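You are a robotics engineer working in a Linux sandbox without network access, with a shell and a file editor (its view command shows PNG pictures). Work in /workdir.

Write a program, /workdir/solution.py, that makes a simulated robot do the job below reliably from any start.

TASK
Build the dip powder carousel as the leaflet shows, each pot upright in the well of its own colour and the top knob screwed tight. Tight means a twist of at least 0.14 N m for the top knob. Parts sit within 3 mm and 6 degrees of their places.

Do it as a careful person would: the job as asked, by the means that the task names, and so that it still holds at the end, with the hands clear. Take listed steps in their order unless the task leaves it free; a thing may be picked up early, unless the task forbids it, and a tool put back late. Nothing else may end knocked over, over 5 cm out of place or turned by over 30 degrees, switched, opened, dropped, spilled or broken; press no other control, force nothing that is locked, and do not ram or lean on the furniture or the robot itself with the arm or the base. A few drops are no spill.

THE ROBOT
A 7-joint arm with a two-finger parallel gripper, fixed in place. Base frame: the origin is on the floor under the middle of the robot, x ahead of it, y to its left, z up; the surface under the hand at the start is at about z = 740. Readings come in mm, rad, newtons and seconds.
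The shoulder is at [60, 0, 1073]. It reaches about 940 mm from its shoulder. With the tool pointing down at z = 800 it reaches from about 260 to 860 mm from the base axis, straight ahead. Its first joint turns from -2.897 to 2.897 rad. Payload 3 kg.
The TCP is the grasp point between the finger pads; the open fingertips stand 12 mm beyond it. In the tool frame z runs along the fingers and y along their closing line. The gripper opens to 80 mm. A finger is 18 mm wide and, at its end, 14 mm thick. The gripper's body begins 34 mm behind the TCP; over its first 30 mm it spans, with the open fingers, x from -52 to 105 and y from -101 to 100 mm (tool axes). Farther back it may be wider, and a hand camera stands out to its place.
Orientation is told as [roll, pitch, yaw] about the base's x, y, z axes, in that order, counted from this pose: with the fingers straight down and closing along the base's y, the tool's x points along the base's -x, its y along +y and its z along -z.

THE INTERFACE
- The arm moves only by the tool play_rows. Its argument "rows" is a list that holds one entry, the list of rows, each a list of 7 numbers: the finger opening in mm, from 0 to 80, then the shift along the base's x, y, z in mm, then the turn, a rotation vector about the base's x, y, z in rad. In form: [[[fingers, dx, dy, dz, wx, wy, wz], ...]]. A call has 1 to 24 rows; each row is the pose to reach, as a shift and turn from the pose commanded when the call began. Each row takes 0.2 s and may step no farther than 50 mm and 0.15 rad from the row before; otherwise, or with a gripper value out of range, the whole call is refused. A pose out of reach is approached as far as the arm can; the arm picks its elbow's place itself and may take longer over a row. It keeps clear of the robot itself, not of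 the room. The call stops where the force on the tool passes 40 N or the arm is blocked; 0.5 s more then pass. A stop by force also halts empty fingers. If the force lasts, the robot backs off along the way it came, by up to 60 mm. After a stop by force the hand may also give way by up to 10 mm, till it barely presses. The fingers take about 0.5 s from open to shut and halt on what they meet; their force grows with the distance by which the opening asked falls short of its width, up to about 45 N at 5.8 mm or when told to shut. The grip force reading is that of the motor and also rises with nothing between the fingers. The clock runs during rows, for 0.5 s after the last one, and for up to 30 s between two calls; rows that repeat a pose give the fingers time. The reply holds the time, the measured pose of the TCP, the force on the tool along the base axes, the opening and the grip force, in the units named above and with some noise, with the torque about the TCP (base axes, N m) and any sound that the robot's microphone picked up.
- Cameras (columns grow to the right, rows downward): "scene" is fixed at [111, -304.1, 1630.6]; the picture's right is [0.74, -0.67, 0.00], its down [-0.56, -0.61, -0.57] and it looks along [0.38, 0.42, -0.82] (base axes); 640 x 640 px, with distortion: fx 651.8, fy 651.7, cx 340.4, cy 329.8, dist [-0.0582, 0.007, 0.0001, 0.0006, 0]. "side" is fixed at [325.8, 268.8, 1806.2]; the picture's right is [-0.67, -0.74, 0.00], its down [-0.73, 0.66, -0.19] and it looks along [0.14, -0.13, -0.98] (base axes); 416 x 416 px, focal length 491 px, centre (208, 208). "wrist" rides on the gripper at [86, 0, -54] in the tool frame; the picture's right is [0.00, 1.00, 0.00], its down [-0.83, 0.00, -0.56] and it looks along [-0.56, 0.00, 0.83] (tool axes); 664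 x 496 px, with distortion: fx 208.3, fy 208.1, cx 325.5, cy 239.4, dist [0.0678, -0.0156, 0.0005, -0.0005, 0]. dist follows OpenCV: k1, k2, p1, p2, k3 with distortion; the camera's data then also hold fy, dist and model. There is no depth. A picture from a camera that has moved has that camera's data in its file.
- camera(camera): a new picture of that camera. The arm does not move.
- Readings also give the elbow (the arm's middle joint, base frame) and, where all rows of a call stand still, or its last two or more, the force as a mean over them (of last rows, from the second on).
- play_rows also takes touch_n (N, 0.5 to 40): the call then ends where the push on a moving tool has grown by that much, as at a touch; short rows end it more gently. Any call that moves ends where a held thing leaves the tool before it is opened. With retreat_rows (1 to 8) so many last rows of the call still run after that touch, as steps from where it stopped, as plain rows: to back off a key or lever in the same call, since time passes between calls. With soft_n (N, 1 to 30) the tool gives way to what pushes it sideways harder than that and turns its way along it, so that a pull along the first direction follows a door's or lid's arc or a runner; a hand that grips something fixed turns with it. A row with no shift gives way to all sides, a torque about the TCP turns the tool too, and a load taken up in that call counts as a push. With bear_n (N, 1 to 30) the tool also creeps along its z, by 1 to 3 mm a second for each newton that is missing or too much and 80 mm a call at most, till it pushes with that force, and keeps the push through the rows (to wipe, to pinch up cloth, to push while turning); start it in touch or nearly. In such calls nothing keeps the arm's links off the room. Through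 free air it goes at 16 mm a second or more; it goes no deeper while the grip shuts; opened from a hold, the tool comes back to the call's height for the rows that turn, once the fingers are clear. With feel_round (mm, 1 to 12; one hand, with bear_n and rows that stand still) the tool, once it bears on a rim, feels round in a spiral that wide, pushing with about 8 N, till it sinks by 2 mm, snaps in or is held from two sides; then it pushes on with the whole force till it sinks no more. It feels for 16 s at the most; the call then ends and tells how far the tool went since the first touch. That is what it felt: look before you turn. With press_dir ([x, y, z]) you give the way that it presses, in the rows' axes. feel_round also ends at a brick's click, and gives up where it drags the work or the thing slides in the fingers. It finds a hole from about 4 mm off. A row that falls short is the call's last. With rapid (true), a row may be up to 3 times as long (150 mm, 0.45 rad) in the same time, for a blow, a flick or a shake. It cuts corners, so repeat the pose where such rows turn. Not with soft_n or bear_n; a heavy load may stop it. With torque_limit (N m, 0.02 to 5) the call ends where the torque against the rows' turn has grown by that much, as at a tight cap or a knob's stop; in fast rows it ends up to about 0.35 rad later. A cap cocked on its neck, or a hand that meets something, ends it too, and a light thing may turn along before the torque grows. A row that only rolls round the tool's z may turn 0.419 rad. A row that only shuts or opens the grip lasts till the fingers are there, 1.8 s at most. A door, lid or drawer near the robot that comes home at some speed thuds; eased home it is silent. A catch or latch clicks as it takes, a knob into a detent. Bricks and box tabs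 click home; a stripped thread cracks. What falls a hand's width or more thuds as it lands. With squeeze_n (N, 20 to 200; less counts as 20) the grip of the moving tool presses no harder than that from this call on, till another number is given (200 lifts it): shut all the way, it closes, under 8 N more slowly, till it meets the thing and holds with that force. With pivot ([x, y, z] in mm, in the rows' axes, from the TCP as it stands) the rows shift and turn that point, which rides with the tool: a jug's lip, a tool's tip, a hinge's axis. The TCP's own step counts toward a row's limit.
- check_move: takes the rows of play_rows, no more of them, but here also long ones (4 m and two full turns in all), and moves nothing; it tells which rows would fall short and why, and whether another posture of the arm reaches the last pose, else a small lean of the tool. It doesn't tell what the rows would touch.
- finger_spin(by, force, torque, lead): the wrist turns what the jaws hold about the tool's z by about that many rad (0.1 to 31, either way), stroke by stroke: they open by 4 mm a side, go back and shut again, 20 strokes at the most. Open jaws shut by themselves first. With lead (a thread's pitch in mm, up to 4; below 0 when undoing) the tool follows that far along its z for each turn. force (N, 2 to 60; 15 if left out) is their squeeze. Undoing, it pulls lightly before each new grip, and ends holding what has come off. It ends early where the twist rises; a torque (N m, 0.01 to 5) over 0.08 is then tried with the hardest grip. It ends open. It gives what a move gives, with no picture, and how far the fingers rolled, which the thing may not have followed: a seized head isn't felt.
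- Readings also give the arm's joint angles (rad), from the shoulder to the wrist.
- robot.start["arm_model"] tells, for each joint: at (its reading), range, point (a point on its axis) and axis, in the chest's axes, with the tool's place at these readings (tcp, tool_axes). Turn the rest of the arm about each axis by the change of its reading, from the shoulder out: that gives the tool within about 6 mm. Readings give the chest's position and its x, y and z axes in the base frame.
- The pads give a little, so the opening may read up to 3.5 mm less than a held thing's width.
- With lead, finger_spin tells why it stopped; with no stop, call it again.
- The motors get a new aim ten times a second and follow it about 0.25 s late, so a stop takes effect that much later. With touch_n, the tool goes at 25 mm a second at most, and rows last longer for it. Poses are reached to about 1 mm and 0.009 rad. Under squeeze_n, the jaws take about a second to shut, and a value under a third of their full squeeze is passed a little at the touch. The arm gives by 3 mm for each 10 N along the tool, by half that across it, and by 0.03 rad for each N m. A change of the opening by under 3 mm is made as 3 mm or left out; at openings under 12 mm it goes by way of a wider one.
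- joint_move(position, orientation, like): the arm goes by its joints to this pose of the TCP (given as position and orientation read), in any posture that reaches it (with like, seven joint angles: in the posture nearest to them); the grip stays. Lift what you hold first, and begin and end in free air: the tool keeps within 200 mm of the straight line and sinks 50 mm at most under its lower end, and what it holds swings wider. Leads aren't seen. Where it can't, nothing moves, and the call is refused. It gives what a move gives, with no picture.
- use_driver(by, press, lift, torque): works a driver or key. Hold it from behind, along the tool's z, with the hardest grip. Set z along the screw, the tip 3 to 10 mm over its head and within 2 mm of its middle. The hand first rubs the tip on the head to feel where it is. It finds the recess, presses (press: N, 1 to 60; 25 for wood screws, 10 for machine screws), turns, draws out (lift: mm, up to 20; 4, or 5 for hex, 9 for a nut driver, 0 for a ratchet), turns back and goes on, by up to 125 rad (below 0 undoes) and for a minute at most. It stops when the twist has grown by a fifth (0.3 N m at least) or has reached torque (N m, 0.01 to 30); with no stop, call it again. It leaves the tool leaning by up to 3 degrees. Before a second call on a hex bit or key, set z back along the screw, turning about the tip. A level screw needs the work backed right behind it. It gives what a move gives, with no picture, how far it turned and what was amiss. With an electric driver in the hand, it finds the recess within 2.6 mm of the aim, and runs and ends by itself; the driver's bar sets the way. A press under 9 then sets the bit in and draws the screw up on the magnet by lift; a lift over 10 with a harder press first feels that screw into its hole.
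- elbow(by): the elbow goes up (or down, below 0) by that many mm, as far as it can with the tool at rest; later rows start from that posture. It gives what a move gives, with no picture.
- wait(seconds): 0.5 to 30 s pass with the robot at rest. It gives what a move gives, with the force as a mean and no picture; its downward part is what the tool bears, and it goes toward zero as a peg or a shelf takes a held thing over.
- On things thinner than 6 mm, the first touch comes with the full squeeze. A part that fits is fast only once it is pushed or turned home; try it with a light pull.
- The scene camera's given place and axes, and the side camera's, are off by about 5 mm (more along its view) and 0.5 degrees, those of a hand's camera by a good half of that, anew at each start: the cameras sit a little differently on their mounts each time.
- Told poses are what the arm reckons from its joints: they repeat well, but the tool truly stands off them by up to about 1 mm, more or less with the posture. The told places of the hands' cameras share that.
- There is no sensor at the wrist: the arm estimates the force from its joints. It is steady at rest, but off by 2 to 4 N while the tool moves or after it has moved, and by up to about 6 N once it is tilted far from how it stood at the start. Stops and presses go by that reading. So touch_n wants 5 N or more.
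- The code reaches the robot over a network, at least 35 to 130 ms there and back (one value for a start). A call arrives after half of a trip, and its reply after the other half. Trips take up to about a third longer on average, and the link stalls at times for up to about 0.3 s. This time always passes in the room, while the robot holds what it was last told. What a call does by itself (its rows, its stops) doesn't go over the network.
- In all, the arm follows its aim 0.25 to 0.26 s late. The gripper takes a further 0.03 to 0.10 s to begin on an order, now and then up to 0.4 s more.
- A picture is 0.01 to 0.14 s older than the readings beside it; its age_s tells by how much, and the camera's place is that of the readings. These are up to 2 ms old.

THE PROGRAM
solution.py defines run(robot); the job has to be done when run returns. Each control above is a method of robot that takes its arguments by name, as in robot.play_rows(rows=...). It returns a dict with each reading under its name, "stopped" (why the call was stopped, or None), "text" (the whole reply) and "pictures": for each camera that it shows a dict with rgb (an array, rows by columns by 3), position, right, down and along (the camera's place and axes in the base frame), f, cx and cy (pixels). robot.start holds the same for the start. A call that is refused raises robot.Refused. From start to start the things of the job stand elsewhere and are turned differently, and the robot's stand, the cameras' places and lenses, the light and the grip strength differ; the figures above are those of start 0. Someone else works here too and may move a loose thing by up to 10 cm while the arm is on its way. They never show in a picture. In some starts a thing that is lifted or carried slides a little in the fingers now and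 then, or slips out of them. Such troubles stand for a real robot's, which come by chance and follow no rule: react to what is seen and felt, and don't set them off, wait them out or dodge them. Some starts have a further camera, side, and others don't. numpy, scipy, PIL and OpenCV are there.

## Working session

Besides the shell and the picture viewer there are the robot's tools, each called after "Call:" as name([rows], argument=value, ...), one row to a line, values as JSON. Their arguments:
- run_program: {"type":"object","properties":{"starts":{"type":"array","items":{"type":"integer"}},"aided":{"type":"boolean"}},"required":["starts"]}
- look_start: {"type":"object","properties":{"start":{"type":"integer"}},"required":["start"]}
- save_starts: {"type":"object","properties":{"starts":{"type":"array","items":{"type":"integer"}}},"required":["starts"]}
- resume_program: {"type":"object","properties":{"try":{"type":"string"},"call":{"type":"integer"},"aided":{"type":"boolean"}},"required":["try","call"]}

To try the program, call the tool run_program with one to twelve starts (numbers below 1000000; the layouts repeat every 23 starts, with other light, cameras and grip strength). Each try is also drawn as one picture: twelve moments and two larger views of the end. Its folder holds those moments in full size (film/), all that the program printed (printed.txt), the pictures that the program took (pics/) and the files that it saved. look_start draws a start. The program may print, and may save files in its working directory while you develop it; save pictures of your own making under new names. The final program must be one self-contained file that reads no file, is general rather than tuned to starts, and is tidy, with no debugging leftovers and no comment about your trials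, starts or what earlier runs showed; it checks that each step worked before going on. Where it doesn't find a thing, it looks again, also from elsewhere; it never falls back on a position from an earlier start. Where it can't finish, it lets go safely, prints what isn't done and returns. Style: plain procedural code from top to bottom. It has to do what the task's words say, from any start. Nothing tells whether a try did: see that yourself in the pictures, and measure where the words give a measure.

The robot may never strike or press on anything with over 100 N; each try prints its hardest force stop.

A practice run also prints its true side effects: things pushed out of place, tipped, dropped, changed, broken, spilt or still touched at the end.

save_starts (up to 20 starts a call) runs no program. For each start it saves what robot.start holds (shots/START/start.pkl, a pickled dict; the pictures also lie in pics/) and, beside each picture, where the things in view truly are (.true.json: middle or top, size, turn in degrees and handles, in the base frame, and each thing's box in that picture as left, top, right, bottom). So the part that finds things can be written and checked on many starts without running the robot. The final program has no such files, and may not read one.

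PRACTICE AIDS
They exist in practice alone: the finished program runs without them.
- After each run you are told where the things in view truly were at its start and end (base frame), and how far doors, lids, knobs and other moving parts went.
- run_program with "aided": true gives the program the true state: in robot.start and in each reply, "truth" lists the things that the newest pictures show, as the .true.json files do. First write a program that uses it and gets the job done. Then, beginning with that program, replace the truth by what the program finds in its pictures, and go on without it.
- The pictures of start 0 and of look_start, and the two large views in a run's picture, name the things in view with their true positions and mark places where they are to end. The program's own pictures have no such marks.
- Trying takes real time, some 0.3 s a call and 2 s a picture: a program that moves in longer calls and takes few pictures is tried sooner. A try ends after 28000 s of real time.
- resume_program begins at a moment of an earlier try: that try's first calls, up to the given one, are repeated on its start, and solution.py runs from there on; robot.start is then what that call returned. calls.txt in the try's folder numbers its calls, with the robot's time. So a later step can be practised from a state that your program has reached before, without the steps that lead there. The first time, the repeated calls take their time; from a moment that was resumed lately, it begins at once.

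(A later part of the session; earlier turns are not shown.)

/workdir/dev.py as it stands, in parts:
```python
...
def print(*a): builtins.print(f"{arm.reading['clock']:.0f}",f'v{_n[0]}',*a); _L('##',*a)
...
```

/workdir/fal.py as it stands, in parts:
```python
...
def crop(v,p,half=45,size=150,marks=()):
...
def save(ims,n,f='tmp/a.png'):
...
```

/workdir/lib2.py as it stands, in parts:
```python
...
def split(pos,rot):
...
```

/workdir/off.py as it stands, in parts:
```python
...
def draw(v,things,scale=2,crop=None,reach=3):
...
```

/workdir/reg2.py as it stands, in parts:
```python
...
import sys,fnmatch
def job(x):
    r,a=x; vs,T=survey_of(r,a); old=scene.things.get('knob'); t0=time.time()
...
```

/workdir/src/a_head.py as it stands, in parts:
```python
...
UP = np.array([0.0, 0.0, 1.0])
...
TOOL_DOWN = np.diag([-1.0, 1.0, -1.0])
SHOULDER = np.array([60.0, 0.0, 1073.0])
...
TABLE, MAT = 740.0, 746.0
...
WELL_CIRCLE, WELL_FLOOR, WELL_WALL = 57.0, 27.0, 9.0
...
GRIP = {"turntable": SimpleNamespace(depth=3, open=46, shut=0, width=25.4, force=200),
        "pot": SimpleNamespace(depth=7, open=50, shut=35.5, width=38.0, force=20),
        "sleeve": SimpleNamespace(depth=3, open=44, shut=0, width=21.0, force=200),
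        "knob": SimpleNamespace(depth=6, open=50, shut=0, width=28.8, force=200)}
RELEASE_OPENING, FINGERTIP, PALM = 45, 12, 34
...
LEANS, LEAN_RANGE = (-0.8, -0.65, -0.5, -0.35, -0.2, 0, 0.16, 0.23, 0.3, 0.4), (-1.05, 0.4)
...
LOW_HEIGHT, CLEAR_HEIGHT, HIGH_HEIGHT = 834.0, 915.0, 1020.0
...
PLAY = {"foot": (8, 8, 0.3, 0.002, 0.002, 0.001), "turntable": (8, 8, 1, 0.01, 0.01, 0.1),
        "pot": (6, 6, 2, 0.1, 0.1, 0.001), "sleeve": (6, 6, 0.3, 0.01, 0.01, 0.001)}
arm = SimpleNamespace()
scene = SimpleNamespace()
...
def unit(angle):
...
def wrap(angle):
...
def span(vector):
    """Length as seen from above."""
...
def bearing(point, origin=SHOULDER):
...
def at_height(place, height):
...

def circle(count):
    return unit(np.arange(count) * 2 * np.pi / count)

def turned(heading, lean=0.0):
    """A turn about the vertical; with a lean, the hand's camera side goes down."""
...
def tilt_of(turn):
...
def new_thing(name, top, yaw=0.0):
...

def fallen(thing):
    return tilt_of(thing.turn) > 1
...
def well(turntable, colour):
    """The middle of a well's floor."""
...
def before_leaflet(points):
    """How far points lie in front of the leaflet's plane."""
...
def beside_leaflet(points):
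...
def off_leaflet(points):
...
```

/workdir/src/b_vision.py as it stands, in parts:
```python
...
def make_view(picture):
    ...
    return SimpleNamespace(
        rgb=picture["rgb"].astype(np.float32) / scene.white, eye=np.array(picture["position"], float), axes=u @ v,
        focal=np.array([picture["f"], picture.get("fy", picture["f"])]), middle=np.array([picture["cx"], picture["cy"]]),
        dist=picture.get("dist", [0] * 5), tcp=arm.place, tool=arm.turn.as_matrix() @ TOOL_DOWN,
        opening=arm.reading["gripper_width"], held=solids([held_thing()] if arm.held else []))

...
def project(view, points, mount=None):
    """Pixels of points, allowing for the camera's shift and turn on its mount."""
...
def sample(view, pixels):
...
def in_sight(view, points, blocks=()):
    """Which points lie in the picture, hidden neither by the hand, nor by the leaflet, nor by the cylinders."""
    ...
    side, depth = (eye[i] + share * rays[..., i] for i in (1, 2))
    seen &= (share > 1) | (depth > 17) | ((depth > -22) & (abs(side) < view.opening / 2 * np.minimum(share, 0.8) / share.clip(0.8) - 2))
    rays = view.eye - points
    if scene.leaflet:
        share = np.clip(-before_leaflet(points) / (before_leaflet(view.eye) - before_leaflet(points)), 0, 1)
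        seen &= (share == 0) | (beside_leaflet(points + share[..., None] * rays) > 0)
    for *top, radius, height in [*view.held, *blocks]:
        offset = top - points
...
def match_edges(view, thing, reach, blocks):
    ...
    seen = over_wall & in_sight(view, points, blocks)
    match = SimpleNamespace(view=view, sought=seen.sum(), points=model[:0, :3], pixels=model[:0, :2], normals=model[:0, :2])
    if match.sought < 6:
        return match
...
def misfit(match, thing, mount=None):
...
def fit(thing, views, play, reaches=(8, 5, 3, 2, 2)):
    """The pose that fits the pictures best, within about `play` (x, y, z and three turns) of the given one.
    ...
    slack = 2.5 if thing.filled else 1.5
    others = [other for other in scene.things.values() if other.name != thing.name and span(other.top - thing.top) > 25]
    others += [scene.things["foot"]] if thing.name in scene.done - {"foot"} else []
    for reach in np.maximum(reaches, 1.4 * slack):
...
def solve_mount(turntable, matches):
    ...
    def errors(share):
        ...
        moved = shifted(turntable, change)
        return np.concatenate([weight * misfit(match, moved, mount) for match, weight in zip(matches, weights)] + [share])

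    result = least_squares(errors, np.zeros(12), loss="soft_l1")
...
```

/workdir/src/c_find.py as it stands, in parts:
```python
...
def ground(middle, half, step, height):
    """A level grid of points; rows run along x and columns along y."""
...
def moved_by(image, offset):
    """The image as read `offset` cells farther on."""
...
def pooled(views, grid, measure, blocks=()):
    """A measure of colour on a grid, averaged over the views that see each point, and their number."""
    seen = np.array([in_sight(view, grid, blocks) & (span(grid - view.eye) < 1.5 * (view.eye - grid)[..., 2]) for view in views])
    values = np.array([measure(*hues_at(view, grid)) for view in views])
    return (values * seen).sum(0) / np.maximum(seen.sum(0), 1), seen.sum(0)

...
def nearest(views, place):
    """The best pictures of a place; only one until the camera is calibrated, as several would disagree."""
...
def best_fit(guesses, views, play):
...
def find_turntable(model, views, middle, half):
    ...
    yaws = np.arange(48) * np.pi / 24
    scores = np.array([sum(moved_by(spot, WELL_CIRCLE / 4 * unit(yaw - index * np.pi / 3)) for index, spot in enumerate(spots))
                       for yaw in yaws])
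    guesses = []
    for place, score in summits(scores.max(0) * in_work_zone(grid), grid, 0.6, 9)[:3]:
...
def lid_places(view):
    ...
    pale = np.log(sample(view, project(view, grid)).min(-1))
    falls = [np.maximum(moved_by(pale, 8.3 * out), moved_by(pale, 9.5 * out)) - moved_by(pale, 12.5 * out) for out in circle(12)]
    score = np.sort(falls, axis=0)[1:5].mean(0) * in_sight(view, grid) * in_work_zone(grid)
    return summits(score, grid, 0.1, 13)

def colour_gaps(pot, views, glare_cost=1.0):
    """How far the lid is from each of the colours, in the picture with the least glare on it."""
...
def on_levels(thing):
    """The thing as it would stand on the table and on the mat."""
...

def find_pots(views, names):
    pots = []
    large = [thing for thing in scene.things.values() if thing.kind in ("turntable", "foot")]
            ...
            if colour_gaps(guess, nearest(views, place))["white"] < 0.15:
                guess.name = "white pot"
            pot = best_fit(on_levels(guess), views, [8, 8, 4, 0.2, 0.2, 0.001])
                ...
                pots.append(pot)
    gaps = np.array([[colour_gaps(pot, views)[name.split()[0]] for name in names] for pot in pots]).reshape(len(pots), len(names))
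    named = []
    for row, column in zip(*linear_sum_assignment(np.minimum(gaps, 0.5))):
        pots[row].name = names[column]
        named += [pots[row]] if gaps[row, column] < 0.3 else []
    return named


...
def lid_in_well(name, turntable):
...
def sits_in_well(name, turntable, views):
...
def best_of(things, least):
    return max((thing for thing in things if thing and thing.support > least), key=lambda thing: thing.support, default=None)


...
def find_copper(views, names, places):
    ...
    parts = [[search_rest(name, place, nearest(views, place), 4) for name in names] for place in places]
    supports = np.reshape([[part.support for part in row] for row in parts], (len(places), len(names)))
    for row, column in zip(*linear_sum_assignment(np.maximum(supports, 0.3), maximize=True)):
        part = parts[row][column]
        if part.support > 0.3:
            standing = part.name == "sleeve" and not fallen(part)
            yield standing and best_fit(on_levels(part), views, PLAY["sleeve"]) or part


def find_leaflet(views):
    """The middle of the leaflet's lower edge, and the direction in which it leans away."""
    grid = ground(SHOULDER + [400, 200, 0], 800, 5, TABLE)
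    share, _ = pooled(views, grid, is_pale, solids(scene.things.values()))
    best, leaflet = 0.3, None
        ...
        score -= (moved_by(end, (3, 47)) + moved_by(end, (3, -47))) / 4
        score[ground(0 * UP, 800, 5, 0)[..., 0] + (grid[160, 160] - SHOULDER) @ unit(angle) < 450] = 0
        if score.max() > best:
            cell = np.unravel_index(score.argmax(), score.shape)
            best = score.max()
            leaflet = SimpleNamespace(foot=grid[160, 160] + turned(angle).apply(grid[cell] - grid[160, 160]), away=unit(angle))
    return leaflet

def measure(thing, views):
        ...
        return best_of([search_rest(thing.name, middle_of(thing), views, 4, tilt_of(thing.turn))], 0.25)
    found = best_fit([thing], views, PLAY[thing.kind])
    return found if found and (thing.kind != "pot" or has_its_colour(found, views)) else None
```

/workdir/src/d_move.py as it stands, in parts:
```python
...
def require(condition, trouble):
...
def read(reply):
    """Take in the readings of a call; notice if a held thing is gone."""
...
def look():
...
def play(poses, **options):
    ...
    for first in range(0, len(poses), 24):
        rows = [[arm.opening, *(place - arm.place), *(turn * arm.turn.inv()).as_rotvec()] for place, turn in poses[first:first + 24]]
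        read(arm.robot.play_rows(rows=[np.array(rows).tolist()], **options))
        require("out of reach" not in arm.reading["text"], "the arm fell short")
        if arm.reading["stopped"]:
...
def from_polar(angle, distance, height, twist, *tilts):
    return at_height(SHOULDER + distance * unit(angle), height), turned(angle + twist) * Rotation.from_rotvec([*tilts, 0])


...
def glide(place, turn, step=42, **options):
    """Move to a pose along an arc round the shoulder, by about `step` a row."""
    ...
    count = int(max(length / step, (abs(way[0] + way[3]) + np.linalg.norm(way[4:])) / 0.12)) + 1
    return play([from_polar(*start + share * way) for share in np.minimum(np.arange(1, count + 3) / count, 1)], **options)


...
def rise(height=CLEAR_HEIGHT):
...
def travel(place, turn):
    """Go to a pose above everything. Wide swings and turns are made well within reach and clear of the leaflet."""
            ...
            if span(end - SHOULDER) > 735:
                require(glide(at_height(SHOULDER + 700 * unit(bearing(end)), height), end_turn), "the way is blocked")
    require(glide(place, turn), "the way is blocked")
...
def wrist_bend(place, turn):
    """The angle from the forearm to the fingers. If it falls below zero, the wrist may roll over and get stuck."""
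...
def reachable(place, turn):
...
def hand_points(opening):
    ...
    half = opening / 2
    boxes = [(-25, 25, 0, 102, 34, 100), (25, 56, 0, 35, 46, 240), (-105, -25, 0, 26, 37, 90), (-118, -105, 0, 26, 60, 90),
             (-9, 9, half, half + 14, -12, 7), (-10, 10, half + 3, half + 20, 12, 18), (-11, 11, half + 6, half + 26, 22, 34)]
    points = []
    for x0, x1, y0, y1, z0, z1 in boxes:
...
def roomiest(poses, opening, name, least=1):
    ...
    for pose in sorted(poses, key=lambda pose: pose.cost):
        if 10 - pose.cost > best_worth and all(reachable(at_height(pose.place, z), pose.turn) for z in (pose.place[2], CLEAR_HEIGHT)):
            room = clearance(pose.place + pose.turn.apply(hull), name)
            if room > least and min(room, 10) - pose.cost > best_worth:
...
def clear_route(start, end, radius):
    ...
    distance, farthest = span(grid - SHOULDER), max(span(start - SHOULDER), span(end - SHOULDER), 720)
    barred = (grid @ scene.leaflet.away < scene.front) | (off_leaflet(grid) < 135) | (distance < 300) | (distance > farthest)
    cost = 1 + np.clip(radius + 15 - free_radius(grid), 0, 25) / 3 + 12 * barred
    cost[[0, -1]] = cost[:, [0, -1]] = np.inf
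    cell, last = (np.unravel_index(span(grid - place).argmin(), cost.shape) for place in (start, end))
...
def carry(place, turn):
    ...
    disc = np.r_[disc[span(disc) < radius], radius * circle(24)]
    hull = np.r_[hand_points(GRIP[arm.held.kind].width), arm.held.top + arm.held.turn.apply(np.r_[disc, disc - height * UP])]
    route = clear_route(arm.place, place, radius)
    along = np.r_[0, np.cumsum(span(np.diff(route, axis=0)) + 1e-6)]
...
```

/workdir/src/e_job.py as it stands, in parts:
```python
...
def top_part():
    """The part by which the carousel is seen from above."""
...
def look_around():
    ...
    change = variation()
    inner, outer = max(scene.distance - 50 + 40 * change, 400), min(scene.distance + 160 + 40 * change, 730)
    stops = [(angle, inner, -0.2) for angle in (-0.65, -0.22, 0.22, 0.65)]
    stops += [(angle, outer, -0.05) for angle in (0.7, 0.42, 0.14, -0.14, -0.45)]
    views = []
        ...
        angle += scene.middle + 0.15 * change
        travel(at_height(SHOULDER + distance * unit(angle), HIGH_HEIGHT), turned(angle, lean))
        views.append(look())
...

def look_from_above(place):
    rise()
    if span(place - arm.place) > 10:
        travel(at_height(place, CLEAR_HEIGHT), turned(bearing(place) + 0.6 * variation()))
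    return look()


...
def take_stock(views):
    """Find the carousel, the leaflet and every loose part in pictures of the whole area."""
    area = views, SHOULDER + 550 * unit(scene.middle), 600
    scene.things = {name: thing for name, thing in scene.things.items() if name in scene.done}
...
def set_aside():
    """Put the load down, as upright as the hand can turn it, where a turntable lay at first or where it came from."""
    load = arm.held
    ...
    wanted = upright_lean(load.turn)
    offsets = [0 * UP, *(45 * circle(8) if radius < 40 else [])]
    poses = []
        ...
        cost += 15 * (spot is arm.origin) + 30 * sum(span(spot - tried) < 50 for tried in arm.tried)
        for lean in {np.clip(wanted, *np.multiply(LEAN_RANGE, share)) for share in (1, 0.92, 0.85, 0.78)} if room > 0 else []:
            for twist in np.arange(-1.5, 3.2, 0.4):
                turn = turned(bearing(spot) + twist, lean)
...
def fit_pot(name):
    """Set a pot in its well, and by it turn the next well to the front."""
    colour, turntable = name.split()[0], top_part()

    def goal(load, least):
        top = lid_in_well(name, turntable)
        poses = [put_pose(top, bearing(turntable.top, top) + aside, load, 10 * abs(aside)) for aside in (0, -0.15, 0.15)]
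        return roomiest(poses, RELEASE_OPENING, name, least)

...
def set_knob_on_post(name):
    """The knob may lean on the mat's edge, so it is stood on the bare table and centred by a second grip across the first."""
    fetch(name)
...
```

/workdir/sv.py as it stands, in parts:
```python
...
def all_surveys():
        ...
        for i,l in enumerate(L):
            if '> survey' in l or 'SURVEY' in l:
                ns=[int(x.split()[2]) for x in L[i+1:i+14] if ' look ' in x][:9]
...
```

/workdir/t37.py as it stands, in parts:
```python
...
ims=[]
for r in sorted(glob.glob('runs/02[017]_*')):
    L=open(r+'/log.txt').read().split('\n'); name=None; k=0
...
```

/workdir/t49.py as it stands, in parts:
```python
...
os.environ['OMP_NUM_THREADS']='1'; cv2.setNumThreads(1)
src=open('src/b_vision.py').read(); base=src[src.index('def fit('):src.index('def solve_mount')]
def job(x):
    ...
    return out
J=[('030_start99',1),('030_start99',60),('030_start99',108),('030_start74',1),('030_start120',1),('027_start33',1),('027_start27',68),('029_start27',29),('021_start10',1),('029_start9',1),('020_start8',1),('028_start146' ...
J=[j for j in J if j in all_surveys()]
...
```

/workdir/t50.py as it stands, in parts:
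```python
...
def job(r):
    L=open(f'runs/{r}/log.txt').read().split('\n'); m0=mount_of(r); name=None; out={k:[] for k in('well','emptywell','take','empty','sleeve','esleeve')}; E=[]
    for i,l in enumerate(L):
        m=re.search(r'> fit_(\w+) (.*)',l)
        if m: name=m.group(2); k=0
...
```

```bash
cd /workdir && cat > t51.py <<'E'
exec(open('sv.py').read())
r='029_start27'; m0=mount_of(r); v=S(r,171); scene.mount=m0; find_carousel(v); name='white pot'
top=lid_in_well(name,top_part()); ims=[]
for play in ([5,5,3,.15,.15,.001],[5,5,3,.06,.06,.001]):
    pot=fit(new_thing(name,top),[v],play,(4,3,2,2)); print(pot.support,pot.top-top,tilt_of(pot.turn),v.truth[name])
    c=project(v,pot.top[None])[0]; ims.append(np.array(draw(v,[pot],4,[int(x) for x in (c[0]-50,c[1]-50,c[0]+50,c[1]+50)],2)))
save(ims,2)
for r in ('027_start23','027_start27','029_start27'):
    L=open(f'runs/{r}/log.txt').read().split('\n'); name=None
    for i,l in enumerate(L):
        m=re.search(r'> fit_(\w+) (.*)',l)
        if m: name=m.group(2)
        if '> survey' in l: name=None
        if not(name and ' look ' in l): continue
        v=S(r,int(l.split()[2]))
        if not arm.held and name in scene.things and 'pot' in name and span(scene.things[name].top-v.tcp)<8 and name in v.truth and span(v.truth[name]['centre']-v.tcp)<8 and v.truth[name]['centre'][2]<770:
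            f=fit(scene.things[name],[v],PLAY['pot'])
            if f.support<.3: print(r,l,name,f.sought,scene.things[name].top,L[i+1])
E
python t51.py
```

```text
0.8125 [-1.65 -2.35  1.52] 0.13102653204762085 {'name': 'white powder pot', 'centre': [466.0, 19.0, 842.0], 'size': [40.0, 40.0, 34.0], 'yaw': -162.0, 'tilt': 0, 'foot_top_z': [825.0, 859.0]}
0.5 [-1.09 -0.64 -0.54] 0.03372784756195346 {'name': 'white powder pot', 'centre': [466.0, 19.0, 842.0], 'size': [40.0, 40.0, 34.0], 'yaw': -162.0, 'tilt': 0, 'foot_top_z': [825.0, 859.0]}
027_start23 456 look 49 [339.3 212.8 801.3]  orange pot 0 [339.22 212.93 778.04] 460    orange pot err [-0.3  0.9  0.2] tilt 0 0 yaw  sup 0.93
027_start27 220 look 25 [525.4 161.8 802.6]  blue pot 0 [525.57 161.48 779.14] 224    blue pot err [-0.1 -0.1  0.8] tilt 0 0 yaw  sup 0.98
027_start27 406 look 37 [343.4 129.3 801.2]  orange pot 0 [343.32 128.56 778.36] 409    orange pot err [ 0.  -0.4  0.9] tilt 0 0 yaw  sup 0.83
029_start27 474 look 55 [525.6 162.  802.3]  blue pot 0 [525.42 161.74 779.19] 478    blue pot err [-0.4  0.2  0.4] tilt 0 0 yaw  sup 0.98
```

View /workdir/tmp/a.png

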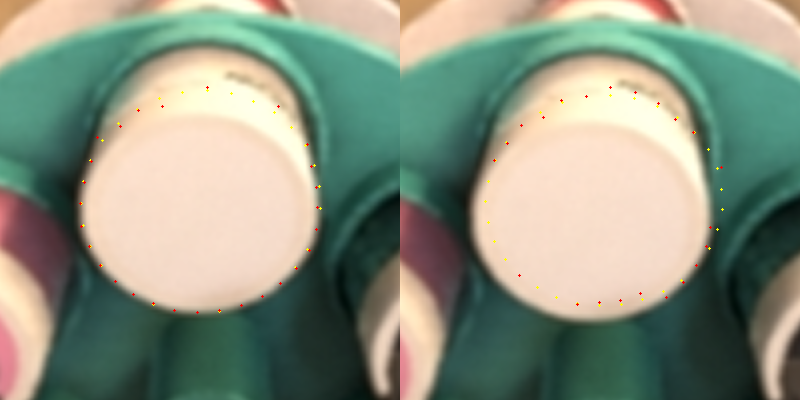

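```bash
cd /workdir && export OMP_NUM_THREADS=1 OPENBLAS_NUM_THREADS=1; python - <<'E'
p='src/b_vision.py'; s=open(p).read()
s=s.replace('''        share = np.clip(-before_leaflet(points) / (before_leaflet(view.eye) - before_leaflet(points)), 0, 1)
        seen &= (share == 0) | (beside_leaflet(points + share[..., None] * rays) > 0)
''','''        behind = -before_leaflet(points).clip(max=0)
        share = behind / (behind + abs(before_leaflet(view.eye)))
        seen &= (behind == 0) | (beside_leaflet(points + share[..., None] * rays) > 0)
''')
open(p,'w').write(s)
p='src/e_job.py'; s=open(p).read()
s=s.replace('''def look_from_above(place):
    rise()
    if span(place - arm.place) > 10:
        travel(at_height(place, CLEAR_HEIGHT), turned(bearing(place) + 0.6 * variation()))
    return look()
''','''def look_from_above(place, twist=0.0):
    rise()
    if twist or span(place - arm.place) > 10:
        travel(at_height(place, CLEAR_HEIGHT), turned(bearing(place) + twist + 0.6 * variation()))
    return look()
''')
s=s.replace('''    colour, turntable = name.split()[0], top_part()
    view = look_from_above(well(turntable, colour))
    find_carousel(view)
    require(sits_in_well(name, turntable, [view]), "it does not sit in its well")
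''','''    def looks_seated(twist):
        view = look_from_above(well(turntable, colour), twist)
        find_carousel(view)
        return sits_in_well(name, turntable, [view])

    colour, turntable = name.split()[0], top_part()
    require(looks_seated(0) or looks_seated(1.5), "it does not sit in its well")
''')
open(p,'w').write(s)
p='src/c_find.py'; s=open(p).read()
s=s.replace('''    found = best_fit([thing], views, PLAY[thing.kind])
    return found if''','''    found = best_of([fit(thing, views, PLAY[thing.kind])], 0.78 if thing.kind == "sleeve" else 0.5)
    return found if''')
open(p,'w').write(s)
E
sed -i 's/^def job(x):$/cv2.setNumThreads(1)\ndef job(x):/' reg2.py
(python t50.py | cut -c1-130 | grep "027\|029"; python reg2.py '030*' '021*' '020*' '027*' '029*' '028*' > tmp/reg2.txt 2>&1 &) ; sleep 500; cat tmp/reg2.txt
```

```text
027_start23 well [-0.88  2.87  2.31  0.04] emptywell 0.25 take 0.75 empty 0.34 sleeve 0.97 esleeve 0.31
027_start27 well [-0.86  1.92  2.48  0.03] emptywell 0.30 take 0.81 empty 0.25 sleeve 1.00 esleeve 0.47
027_start33 well [-0.84  2.17  2.13  0.05] emptywell 0.33 take 0.72 empty 0.34 sleeve 0.97 esleeve 0.72
027_start9 well [-0.98  1.48  1.41  0.02] emptywell 0.50 take 0.92 empty 0.22  
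029_start27 well [-0.81  2.87  2.49  0.13] emptywell 0.28 take 0.58 empty 0.36 sleeve 1.00 esleeve 0.31
029_start9 well [-0.88  1.87  1.54  0.03] emptywell 0.38 take 0.83 empty 0.38 sleeve 0.97 esleeve 0.28
WRONG 029_start27 1731 look 171 [466.   18.8 914.7]  white pot True
132 surveys
027_start27 43 21s low beige pot 0.47
027_start27 88 25s low beige pot 0.46
027_start27 118 26s MISS beige pot [330.0, 187.0, 763.0] 0
027_start27 148 26s low beige pot 0.43
028_start120 43 16s BAD grey pot [ 1. -3. -0.] 0.5/90
```

```bash
cd /workdir && export OMP_NUM_THREADS=1 OPENBLAS_NUM_THREADS=1; cat > t52.py <<'E'
exec(open('sv.py').read())
ims=[]
for a in (43,118):
    vs,T=survey_of('027_start27',a); t=T2(T['beige pot']); nv=nearest(vs,t.top)
    allp=sorted(sum(map(lid_places,vs),[]),key=lambda s:-s[1])
    print([(i,round(float(s),2),(p-t.top)[:2].round()) for i,(p,s) in enumerate(allp) if span(p-t.top)<20],len(allp))
    scene.things={k:x for k,x in scene.things.items() if x.kind in('foot','turntable')}
    for nm in ('pot','white pot'):
        g=new_thing(nm,t.top); f=fit(g,nv,[8,8,4,.2,.2,.001]); print(nm,f.support,f.top-t.top,[(int(m.sought),int((abs(misfit(m,f))<1.5).sum())) for m in f.matches])
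    print({k:round(x,2) for k,x in colour_gaps(t,nv).items() if x<.5},{k:round(x,2) for k,x in colour_gaps(t,vs).items() if x<.5})
    for v in vs:
        if in_sight(v,t.top): ims.append(crop(v,t.top,40,160))
    ims+=[ims[0]*0]*(-len(ims)%7)
save(ims,7)
E
python t52.py
```

```text
[(27, 0.28, array([-2.,  2.])), (32, 0.25, array([0., 2.]))] 86
pot 0.8493150684931506 [ 0.16 -0.19  0.41] [(45, 36), (28, 26), (0, 0)]
white pot 0.8461538461538461 [ 0.78  1.42 -1.69] [(23, 22), (16, 11), (0, 0)]
{} {}
[(23, 0.3, array([2., 4.])), (25, 0.24, array([-2.,  1.]))] 53
pot 0.8933333333333333 [-0.17 -0.53 -0.24] [(41, 34), (34, 33), (0, 0)]
white pot 0.7894736842105263 [ 0.03 -0.09 -0.83] [(21, 14), (17, 16), (0, 0)]
{} {}
```

View /workdir/tmp/a.png

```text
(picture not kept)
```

```bash
cd /workdir; pgrep -f reg2.py | wc -l; cat tmp/reg2.txt; cat > t53.py <<'E'
exec(open('sv.py').read())
for r in sorted(glob.glob('runs/02[017]_*')):
    r=r[5:]; S(r,15); T={}
    for n in range(1,10): T.update(S(r,n,False).truth)
    P=np.array([t['centre'] for t in T.values()]+[scene.things['knob'].top]); d=span(P-SHOULDER); b=np.array([wrap(bearing(p)-scene.middle) for p in P])
    print(r,round(scene.distance),round(scene.middle,2),'dist',d.min().round(),d.max().round(),'bearing',b.min().round(2),b.max().round(2))
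for lean in(-.2,-.35):
  for D in (400,480,560): print(lean,D,wrist_bend(np.array([60+D,0,1020.]),turned(0,lean)).round(2))
E
python t53.py
```

```text
3
132 surveys
027_start27 43 21s low beige pot 0.47
027_start27 88 25s low beige pot 0.46
027_start27 118 26s MISS beige pot [330.0, 187.0, 763.0] 0
027_start27 148 26s low beige pot 0.43
028_start120 43 16s BAD grey pot [ 1. -3. -0.] 0.5/90
028_start27 43 27s MISS orange pot [344.0, 128.0, 763.0] 0
029_start27 41 34s low beige pot 0.45
029_start27 61 27s low beige pot 0.43
029_start27 77 23s low beige pot 0.46
030_start120 99 17s knob (array([636.,  35., 764.]), np.float64(0.75)) was [651.  58. 782.]
030_start74 82 16s knob (array([514., 145., 764.]), np.float64(0.7)) was [506. 168. 782.]
030_start74 108 22s knob (array([429., 198., 765.]), np.float64(0.69)) was [908. 466. 769.]
030_start74 130 22s BAD green pot [ 5. -2.  1.] 3.1/180
020_start2 621 0.92 dist 491.0 803.0 bearing -0.49 0.66
020_start8 654 0.99 dist 505.0 823.0 bearing -0.46 0.57
021_start10 455 0.12 dist 392.0 743.0 bearing -0.46 0.79
021_start11 601 1.07 dist 409.0 719.0 bearing -0.58 0.56
021_start3 511 0.97 dist 411.0 784.0 bearing -0.68 0.51
021_start4 476 0.12 dist 312.0 657.0 bearing -0.66 0.8
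021_start5 554 1.02 dist 403.0 774.0 bearing -0.63 0.61
021_start9 620 0.98 dist 492.0 850.0 bearing -0.46 0.59
027_start23 473 0.34 dist 351.0 647.0 bearing -0.8 0.68
027_start27 537 -0.05 dist 312.0 657.0 bearing -0.49 0.97
027_start33 518 0.19 dist 392.0 751.0 bearing -0.53 0.72
027_start9 620 0.98 dist 492.0 856.0 bearing -0.46 0.59
-0.2 400 1.15
-0.2 480 1.17
-0.2 560 1.24
-0.35 400 1.31
-0.35 480 1.35
-0.35 560 1.44
```

```bash
cd /workdir && python - <<'E'
p='src/e_job.py'; s=open(p).read()
s=s.replace('''    inner, outer = max(scene.distance - 50 + 40 * change, 400), min(scene.distance + 160 + 40 * change, 730)
    stops = [(angle, inner, -0.2) for angle in (-0.65, -0.22, 0.22, 0.65)]
''','''    inner = np.clip(scene.distance - 70, 420, 530) + 30 * change
    outer = min(scene.distance + 160, 700) + 30 * change
    stops = [(angle, inner, -0.3) for angle in (-0.65, -0.22, 0.22, 0.65)]
''')
open(p,'w').write(s)
E
while pgrep -f reg2.py >/dev/null; do sleep 5; done; tail -n +15 tmp/reg2.txt; awk 'length>120{print FILENAME":"FNR": "length}' src/*.py
```

```text
030_start74 167 17s knob (array([415., 213., 764.]), np.float64(0.67)) was [424. 236. 783.]
030_start99 40 16s low beige pot 0.77
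030_start99 60 22s MISS orange pot [233.0, 390.0, 763.0] 0
030_start99 81 16s knob (array([588.,  90., 765.]), np.float64(0.63)) was [613.  97. 782.]
030_start99 141 28s MISS beige pot [587.0, 165.0, 757.0] 0
030_start99 154 26s MISS beige pot [587.0, 165.0, 757.0] 0 | knob (array([426., 159., 764.]), np.float64(0.63)) was [416. 182. 783.]
030_start99 163 28s MISS beige pot [587.0, 165.0, 757.0] 0
030_start99 175 28s BAD beige pot [ -61. -283.    6.] 1.6/0
src/b_vision.py:10: 121
src/b_vision.py:51: 136
src/b_vision.py:114: 124
src/b_vision.py:182: 122
src/c_find.py:37: 129
src/c_find.py:85: 127
src/c_find.py:99: 129
src/c_find.py:139: 130
src/c_find.py:261: 125
src/c_find.py:316: 127
src/d_move.py:47: 133
src/d_move.py:63: 122
src/d_move.py:77: 122
src/d_move.py:163: 123
src/d_move.py:164: 126
src/d_move.py:186: 134
src/d_move.py:197: 125
src/d_move.py:220: 125
src/e_job.py:252: 126
src/e_job.py:383: 121
src/e_job.py:431: 126
```

```bash
cd /workdir && export OMP_NUM_THREADS=1 OPENBLAS_NUM_THREADS=1; cat > t54.py <<'E'
exec(open('sv.py').read())
def job(x):
    vs,T=survey_of(*x); out=[]
    for k,t in T.items():
        if 'pot' in k and t['tilt']<5 and t['centre'][2]<770:
            p=T2(t); g=colour_gaps(p,vs); c=k.split()[0]; o=min((v,n) for n,v in g.items() if n!=c)
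            if g[c]>0.2 and g[c]<9 or o[0]<g[c]:
                raw=[np.median(sample(v,project(v,p.top+8*circle(16))),0)*scene.white for v in vs if in_sight(v,p.top)]
                out.append(f'{c} {g[c]:.2f} vs {o[1]} {o[0]:.2f} {min(raw,key=np.prod).round()}')
    return out and f'{x} {out}'
pmap(job,all_surveys())
E
time python t54.py
```

```text
('020_start2', 18) ['red 0.28 vs pink 1.11 [129.  27.  28.]']
('020_start2', 55) ['red 0.25 vs pink 1.08 [141.  31.  32.]']
('027_start27', 1) ['yellow 0.22 vs beige 0.67 [255. 229.  81.]', 'grey 0.15 vs white 0.13 [195. 179. 171.]']
('027_start27', 68) ['grey 0.14 vs white 0.13 [183. 169. 165.]']
('027_start27', 98) ['grey 0.15 vs white 0.12 [194. 178. 169.]']
('027_start27', 108) ['grey 0.14 vs white 0.14 [182. 169. 166.]']
('027_start27', 128) ['grey 0.15 vs white 0.12 [184. 168. 160.]']
('028_start27', 1) ['yellow 0.22 vs beige 0.67 [255. 229.  81.]', 'grey 0.15 vs white 0.12 [195. 179. 172.]']
('028_start27', 52) ['yellow 0.23 vs beige 0.72 [255. 243.  87.]', 'grey 0.14 vs white 0.13 [182. 169. 164.]']
('029_start27', 1) ['yellow 0.21 vs beige 0.68 [255. 229.  81.]', 'grey 0.15 vs white 0.13 [195. 179. 171.]']
('029_start27', 29) ['grey 0.15 vs white 0.13 [192. 177. 170.]']
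('029_start27', 41) ['red 0.20 vs pink 1.02 [191.  42.  46.]']
('029_start27', 61) ['orange 0.23 vs yellow 0.45 [255. 149.  67.]']
('029_start27', 77) ['red 0.20 vs pink 1.03 [180.  39.  42.]']
('029_start27', 115) ['grey 0.14 vs white 0.13 [183. 169. 162.]']
('030_start120', 22) ['red 0.21 vs pink 1.04 [139.  32.  38.]']
('030_start120', 47) ['red 0.21 vs pink 1.04 [138.  32.  37.]']
('030_start99', 20) ['red 0.23 vs pink 1.05 [196.  45.  50.]', 'orange 0.20 vs yellow 0.63 [255. 122.  48.]']
('030_start99', 31) ['orange 0.25 vs yellow 0.42 [254. 162.  80.]', 'beige 0.23 vs white 0.25 [255. 245. 201.]', 'grey 0.17 vs white 0.11 [195. 188. 198.]']
('030_start99', 40) ['grey 0.14 vs white 0.14 [182. 174. 183.]']
('030_start99', 49) ['red 0.23 vs pink 1.05 [209.  48.  53.]', 'orange 0.21 vs yellow 0.54 [254. 133.  52.]']
('030_start99', 60) ['orange 0.41 vs yellow 0.26 [255. 191.  98.]', 'brown 0.21 vs orange 0.26 [172. 106.  78.]', 'grey 0.19 vs white 0.08 [192. 186. 195.]']
('030_start99', 69) ['grey 0.15 vs white 0.13 [188. 181. 189.]']
('030_start99', 81) ['red 0.24 vs pink 1.07 [190.  43.  47.]', 'orange 0.20 vs yellow 0.65 [252. 118.  47.]']
('030_start99', 96) ['grey 0.15 vs white 0.13 [187. 179. 186.]']
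('030_start99', 108) ['red 0.24 vs pink 1.08 [198.  44.  50.]']
('030_start99', 119) ['orange 0.24 vs yellow 0.43 [254. 160.  80.]', 'grey 0.17 vs white 0.11 [181. 174. 185.]']
('030_start99', 130) ['red 0.27 vs pink 1.09 [193.  43.  46.]', 'orange 0.22 vs yellow 0.64 [254. 120.  47.]']
('030_start99', 141) ['beige 1.00 vs green 0.10 [61. 83. 47.]', 'grey 0.14 vs white 0.14 [184. 177. 185.]']
('030_start99', 154) ['beige 1.01 vs green 0.10 [59. 81. 47.]', 'grey 0.14 vs white 0.14 [184. 176. 185.]']
('030_start99', 163) ['red 0.25 vs pink 1.07 [201.  45.  49.]', 'orange 0.21 vs yellow 0.58 [254. 127.  50.]', 'beige 0.98 vs green 0.12 [ 63. 125.  72.]']
('030_start99', 175) ['red 0.24 vs pink 1.06 [199.  45.  50.]', 'orange 0.21 vs yellow 0.60 [255. 125.  49.]', 'beige 0.96 vs green 0.14 [ 68. 134.  78.]']
real	0m7.233s
user	0m8.825s
sys	0m3.735s
```

```bash
cd /workdir && python - <<'E'
def rep(p,pairs):
    s=open(p).read()
    for a,b in pairs:
        assert s.count(a)==1,(p,a)
        s=s.replace(a,b)
    open(p,'w').write(s)
rep('src/b_vision.py',[
('''        rgb=picture["rgb"].astype(np.float32) / scene.white, eye=np.array(picture["position"], float), axes=u @ v,
        focal=np.array([picture["f"], picture.get("fy", picture["f"])]), middle=np.array([picture["cx"], picture["cy"]]),
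        dist=picture.get("dist", [0] * 5), tcp=arm.place, tool=arm.turn.as_matrix() @ TOOL_DOWN,
''','''        rgb=picture["rgb"].astype(np.float32) / scene.white, eye=np.array(picture["position"], float), axes=u @ v,
        focal=np.array([picture["f"], picture.get("fy", picture["f"])]), dist=picture.get("dist", [0] * 5),
        middle=np.array([picture["cx"], picture["cy"]]), tcp=arm.place, tool=arm.turn.as_matrix() @ TOOL_DOWN,
'''),
('''    seen &= (share > 1) | (depth > 17) | ((depth > -22) & (abs(side) < view.opening / 2 * np.minimum(share, 0.8) / share.clip(0.8) - 2))
''','''    between_fingers = (depth > -22) & (abs(side) < view.opening / 2 * np.minimum(share, 0.8) / share.clip(0.8) - 2)
    seen &= (share > 1) | (depth > 17) | between_fingers
'''),
('''    match = SimpleNamespace(view=view, sought=seen.sum(), points=model[:0, :3], pixels=model[:0, :2], normals=model[:0, :2])
''','''    none = np.zeros((0, 3))
    match = SimpleNamespace(view=view, sought=seen.sum(), points=none, pixels=none[:, :2], normals=none[:, :2])
'''),
('''        return np.concatenate([weight * misfit(match, moved, mount) for match, weight in zip(matches, weights)] + [share])
''','''        misses = [weight * misfit(match, moved, mount) for match, weight in zip(matches, weights)]
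        return np.concatenate(misses + [share])
'''),
('''    others = [other for other in scene.things.values() if other.name != thing.name and span(other.top - thing.top) > 25]
''','''    others = [other for other in scene.things.values() if other.name != thing.name and span(other.top - thing.top) > 25]
'''),
])
rep('src/c_find.py',[
('''    seen = np.array([in_sight(view, grid, blocks) & (span(grid - view.eye) < 1.5 * (view.eye - grid)[..., 2]) for view in views])
''','''    seen = np.array([in_sight(view, grid, blocks) & (span(grid - view.eye) < 1.5 * (view.eye - grid)[..., 2])
                     for view in views])
'''),
('''    scores = np.array([sum(moved_by(spot, WELL_CIRCLE / 4 * unit(yaw - index * np.pi / 3)) for index, spot in enumerate(spots))
                       for yaw in yaws])
''','''    offsets = WELL_CIRCLE / 4 * unit(yaws[:, None] - np.arange(6) * np.pi / 3)
    scores = np.array([sum(map(moved_by, spots, row)) for row in offsets])
'''),
('''    falls = [np.maximum(moved_by(pale, 8.3 * out), moved_by(pale, 9.5 * out)) - moved_by(pale, 12.5 * out) for out in circle(12)]
''','''    falls = [np.maximum(moved_by(pale, 8.3 * out), moved_by(pale, 9.5 * out)) - moved_by(pale, 12.5 * out)
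             for out in circle(12)]
'''),
('''    gaps = np.array([[colour_gaps(pot, views)[name.split()[0]] for name in names] for pot in pots]).reshape(len(pots), len(names))
    named = []
    for row, column in zip(*linear_sum_assignment(np.minimum(gaps, 0.5))):
        pots[row].name = names[column]
        named += [pots[row]] if gaps[row, column] < 0.3 else []
    return named
''','''    gaps = [[colour_gaps(pot, views)[colour_of(name)] for name in names] for pot in pots]
    for row, column in pairs(gaps, 0.45):
        pots[row].name = names[column]
        yield pots[row]
'''),
('''def find_pots(views, names):
''','''def pairs(costs, most):
    """The cheapest pairing of a table's rows with its columns, without the pairs that cost `most` or more."""
    chosen = linear_sum_assignment(np.minimum(np.array(costs, ndmin=2), most))
    return [(row, column) for row, column in zip(*chosen) if costs[row][column] < most]


def find_pots(views, names):
'''),
('''    return max((thing for thing in things if thing and thing.support > least), key=lambda thing: thing.support, default=None)
''','''    good = [thing for thing in things if thing and thing.support > least]
    return max(good, key=lambda thing: thing.support, default=None)
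'''),
('''    supports = np.reshape([[part.support for part in row] for row in parts], (len(places), len(names)))
    for row, column in zip(*linear_sum_assignment(np.maximum(supports, 0.3), maximize=True)):
        part = parts[row][column]
        if part.support > 0.3:
            standing = part.name == "sleeve" and not fallen(part)
            yield standing and best_fit(on_levels(part), views, PLAY["sleeve"]) or part
''','''    for row, column in pairs([[-part.support for part in row] for row in parts], -0.3):
        part = parts[row][column]
        standing = part.name == "sleeve" and not fallen(part)
        yield standing and best_fit(on_levels(part), views, PLAY["sleeve"]) or part
'''),
('''            leaflet = SimpleNamespace(foot=grid[160, 160] + turned(angle).apply(grid[cell] - grid[160, 160]), away=unit(angle))
''','''            leaflet = SimpleNamespace(foot=middle + turned(angle).apply(grid[cell] - middle), away=unit(angle))
'''),
('''    grid = ground(SHOULDER + [400, 200, 0], 800, 5, TABLE)
''','''    middle = at_height(SHOULDER + [400, 200, 0], TABLE)
    grid = ground(middle, 800, 5, TABLE)
'''),
('''        score[ground(0 * UP, 800, 5, 0)[..., 0] + (grid[160, 160] - SHOULDER) @ unit(angle) < 450] = 0
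''','''        score[(grid - middle)[..., 0] + (middle - SHOULDER) @ unit(angle) < 450] = 0
'''),
])
rep('src/d_move.py',[
('''        rows = [[arm.opening, *(place - arm.place), *(turn * arm.turn.inv()).as_rotvec()] for place, turn in poses[first:first + 24]]
''','''        rows = [[arm.opening, *(place - arm.place), *(turn * arm.turn.inv()).as_rotvec()]
                for place, turn in poses[first:first + 24]]
'''),
('''    return at_height(SHOULDER + distance * unit(angle), height), turned(angle + twist) * Rotation.from_rotvec([*tilts, 0])
''','''    return round_shoulder(angle, distance, height), turned(angle + twist) * Rotation.from_rotvec([*tilts, 0])
'''),
('''    return play([from_polar(*start + share * way) for share in np.minimum(np.arange(1, count + 3) / count, 1)], **options)
''','''    shares = np.minimum(np.arange(1, count + 3) / count, 1)
    return play([from_polar(*start + share * way) for share in shares], **options)
'''),
('''require(glide(at_height(SHOULDER + 700 * unit(bearing(end)), height), end_turn), "the way is blocked")''','''require(glide(round_shoulder(bearing(end), 700, height), end_turn), "the way is blocked")'''),
('''    boxes = [(-25, 25, 0, 102, 34, 100), (25, 56, 0, 35, 46, 240), (-105, -25, 0, 26, 37, 90), (-118, -105, 0, 26, 60, 90),
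             (-9, 9, half, half + 14, -12, 7), (-10, 10, half + 3, half + 20, 12, 18), (-11, 11, half + 6, half + 26, 22, 34)]
''','''    boxes = [(-9, 9, half, half + 14, -FINGERTIP, 7), (-10, 10, half + 3, half + 20, 12, 18),
             (-11, 11, half + 6, half + 26, 22, PALM), (-25, 25, 0, 102, PALM, 100), (25, 56, 0, 35, 46, 240),
             (-105, -25, 0, 26, 37, 90), (-118, -105, 0, 26, 60, 90)]
'''),
('''        if 10 - pose.cost > best_worth and all(reachable(at_height(pose.place, z), pose.turn) for z in (pose.place[2], CLEAR_HEIGHT)):
''','''        ends = pose.place, at_height(pose.place, CLEAR_HEIGHT)
        if 10 - pose.cost > best_worth and all(reachable(end, pose.turn) for end in ends):
'''),
('''    barred = (grid @ scene.leaflet.away < scene.front) | (off_leaflet(grid) < 135) | (distance < 300) | (distance > farthest)
''','''    barred = (grid @ scene.leaflet.away < scene.front) | (off_leaflet(grid) < 135)
    barred |= (distance < 300) | (distance > farthest)
'''),
('''    hull = np.r_[hand_points(GRIP[arm.held.kind].width), arm.held.top + arm.held.turn.apply(np.r_[disc, disc - height * UP])]
''','''    load = arm.held.top + arm.held.turn.apply(np.r_[disc, disc - height * UP])
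    hull = np.r_[hand_points(GRIP[arm.held.kind].width), load]
'''),
])
rep('src/a_head.py',[
('''def circle(count):''','''def round_shoulder(angle, distance, height):
    return at_height(SHOULDER + distance * unit(angle), height)


def circle(count):'''),
('''def fallen(thing):''','''def colour_of(name):
    return name.split()[0]


def fallen(thing):'''),
])
rep('src/e_job.py',[
("travel(at_height(SHOULDER + distance * unit(angle), HIGH_HEIGHT), turned(angle, lean))","travel(round_shoulder(angle, distance, HIGH_HEIGHT), turned(angle, lean))"),
("area = views, SHOULDER + 550 * unit(scene.middle), 600","area = views, round_shoulder(scene.middle, 550, TABLE), 600"),
('''    """Put the load down, as upright as the hand can turn it, where a turntable lay at first or where it came from."""''','''    """Put the load down, as upright as the hand can turn it, where a turntable lay or where it came from."""'''),
('''        for lean in {np.clip(wanted, *np.multiply(LEAN_RANGE, share)) for share in (1, 0.92, 0.85, 0.78)} if room > 0 else []:
''','''        for lean in leans if room > 0 else []:
'''),
('''    offsets = [0 * UP, *(45''','''    leans = {np.clip(wanted, *np.multiply(LEAN_RANGE, share)) for share in (1, 0.92, 0.85, 0.78)}
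    offsets = [0 * UP, *(45'''),
('''        poses = [put_pose(top, bearing(turntable.top, top) + aside, load, 10 * abs(aside)) for aside in (0, -0.15, 0.15)]
''','''        inward = bearing(turntable.top, top)
        poses = [put_pose(top, inward + aside, load, 10 * abs(aside)) for aside in (0, -0.15, 0.15)]
'''),
('''    """The knob may lean on the mat's edge, so it is stood on the bare table and centred by a second grip across the first."""''','''    """The knob may lean on the mat's edge, so it is stood on the bare table and centred by a second, crosswise grip."""'''),
])
import re
for p in ('src/b_vision.py','src/c_find.py','src/e_job.py'):
    s=open(p).read()
    s=re.sub(r'\b((?:\w+\.)?name)\.split\(\)\[0\]',r'colour_of(\1)',s)
    open(p,'w').write(s)
E
awk 'length>120{print FILENAME":"FNR": "length}' src/*.py; cat src/[a-e]_*.py > solution.py; python -m pyflakes solution.py 2>&1 | head; export OMP_NUM_THREADS=1 OPENBLAS_NUM_THREADS=1; python - <<'E'
exec(open('off.py').read())
print(pairs([],.4),pairs([[]],.4),pairs([[],[]],.4),pairs([[.1,.5],[.2,.3]],.4))
E
python reg2.py '030_start120' '021_start1*' | cut -c1-200
```

```text
python3.13: No module named pyflakes
[] [] [] [(np.int64(0), np.int64(0)), (np.int64(1), np.int64(1))]
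14 surveys
030_start120 99 14s knob (array([636.,  35., 764.]), np.float64(0.75)) was [651.  58. 782.]
```

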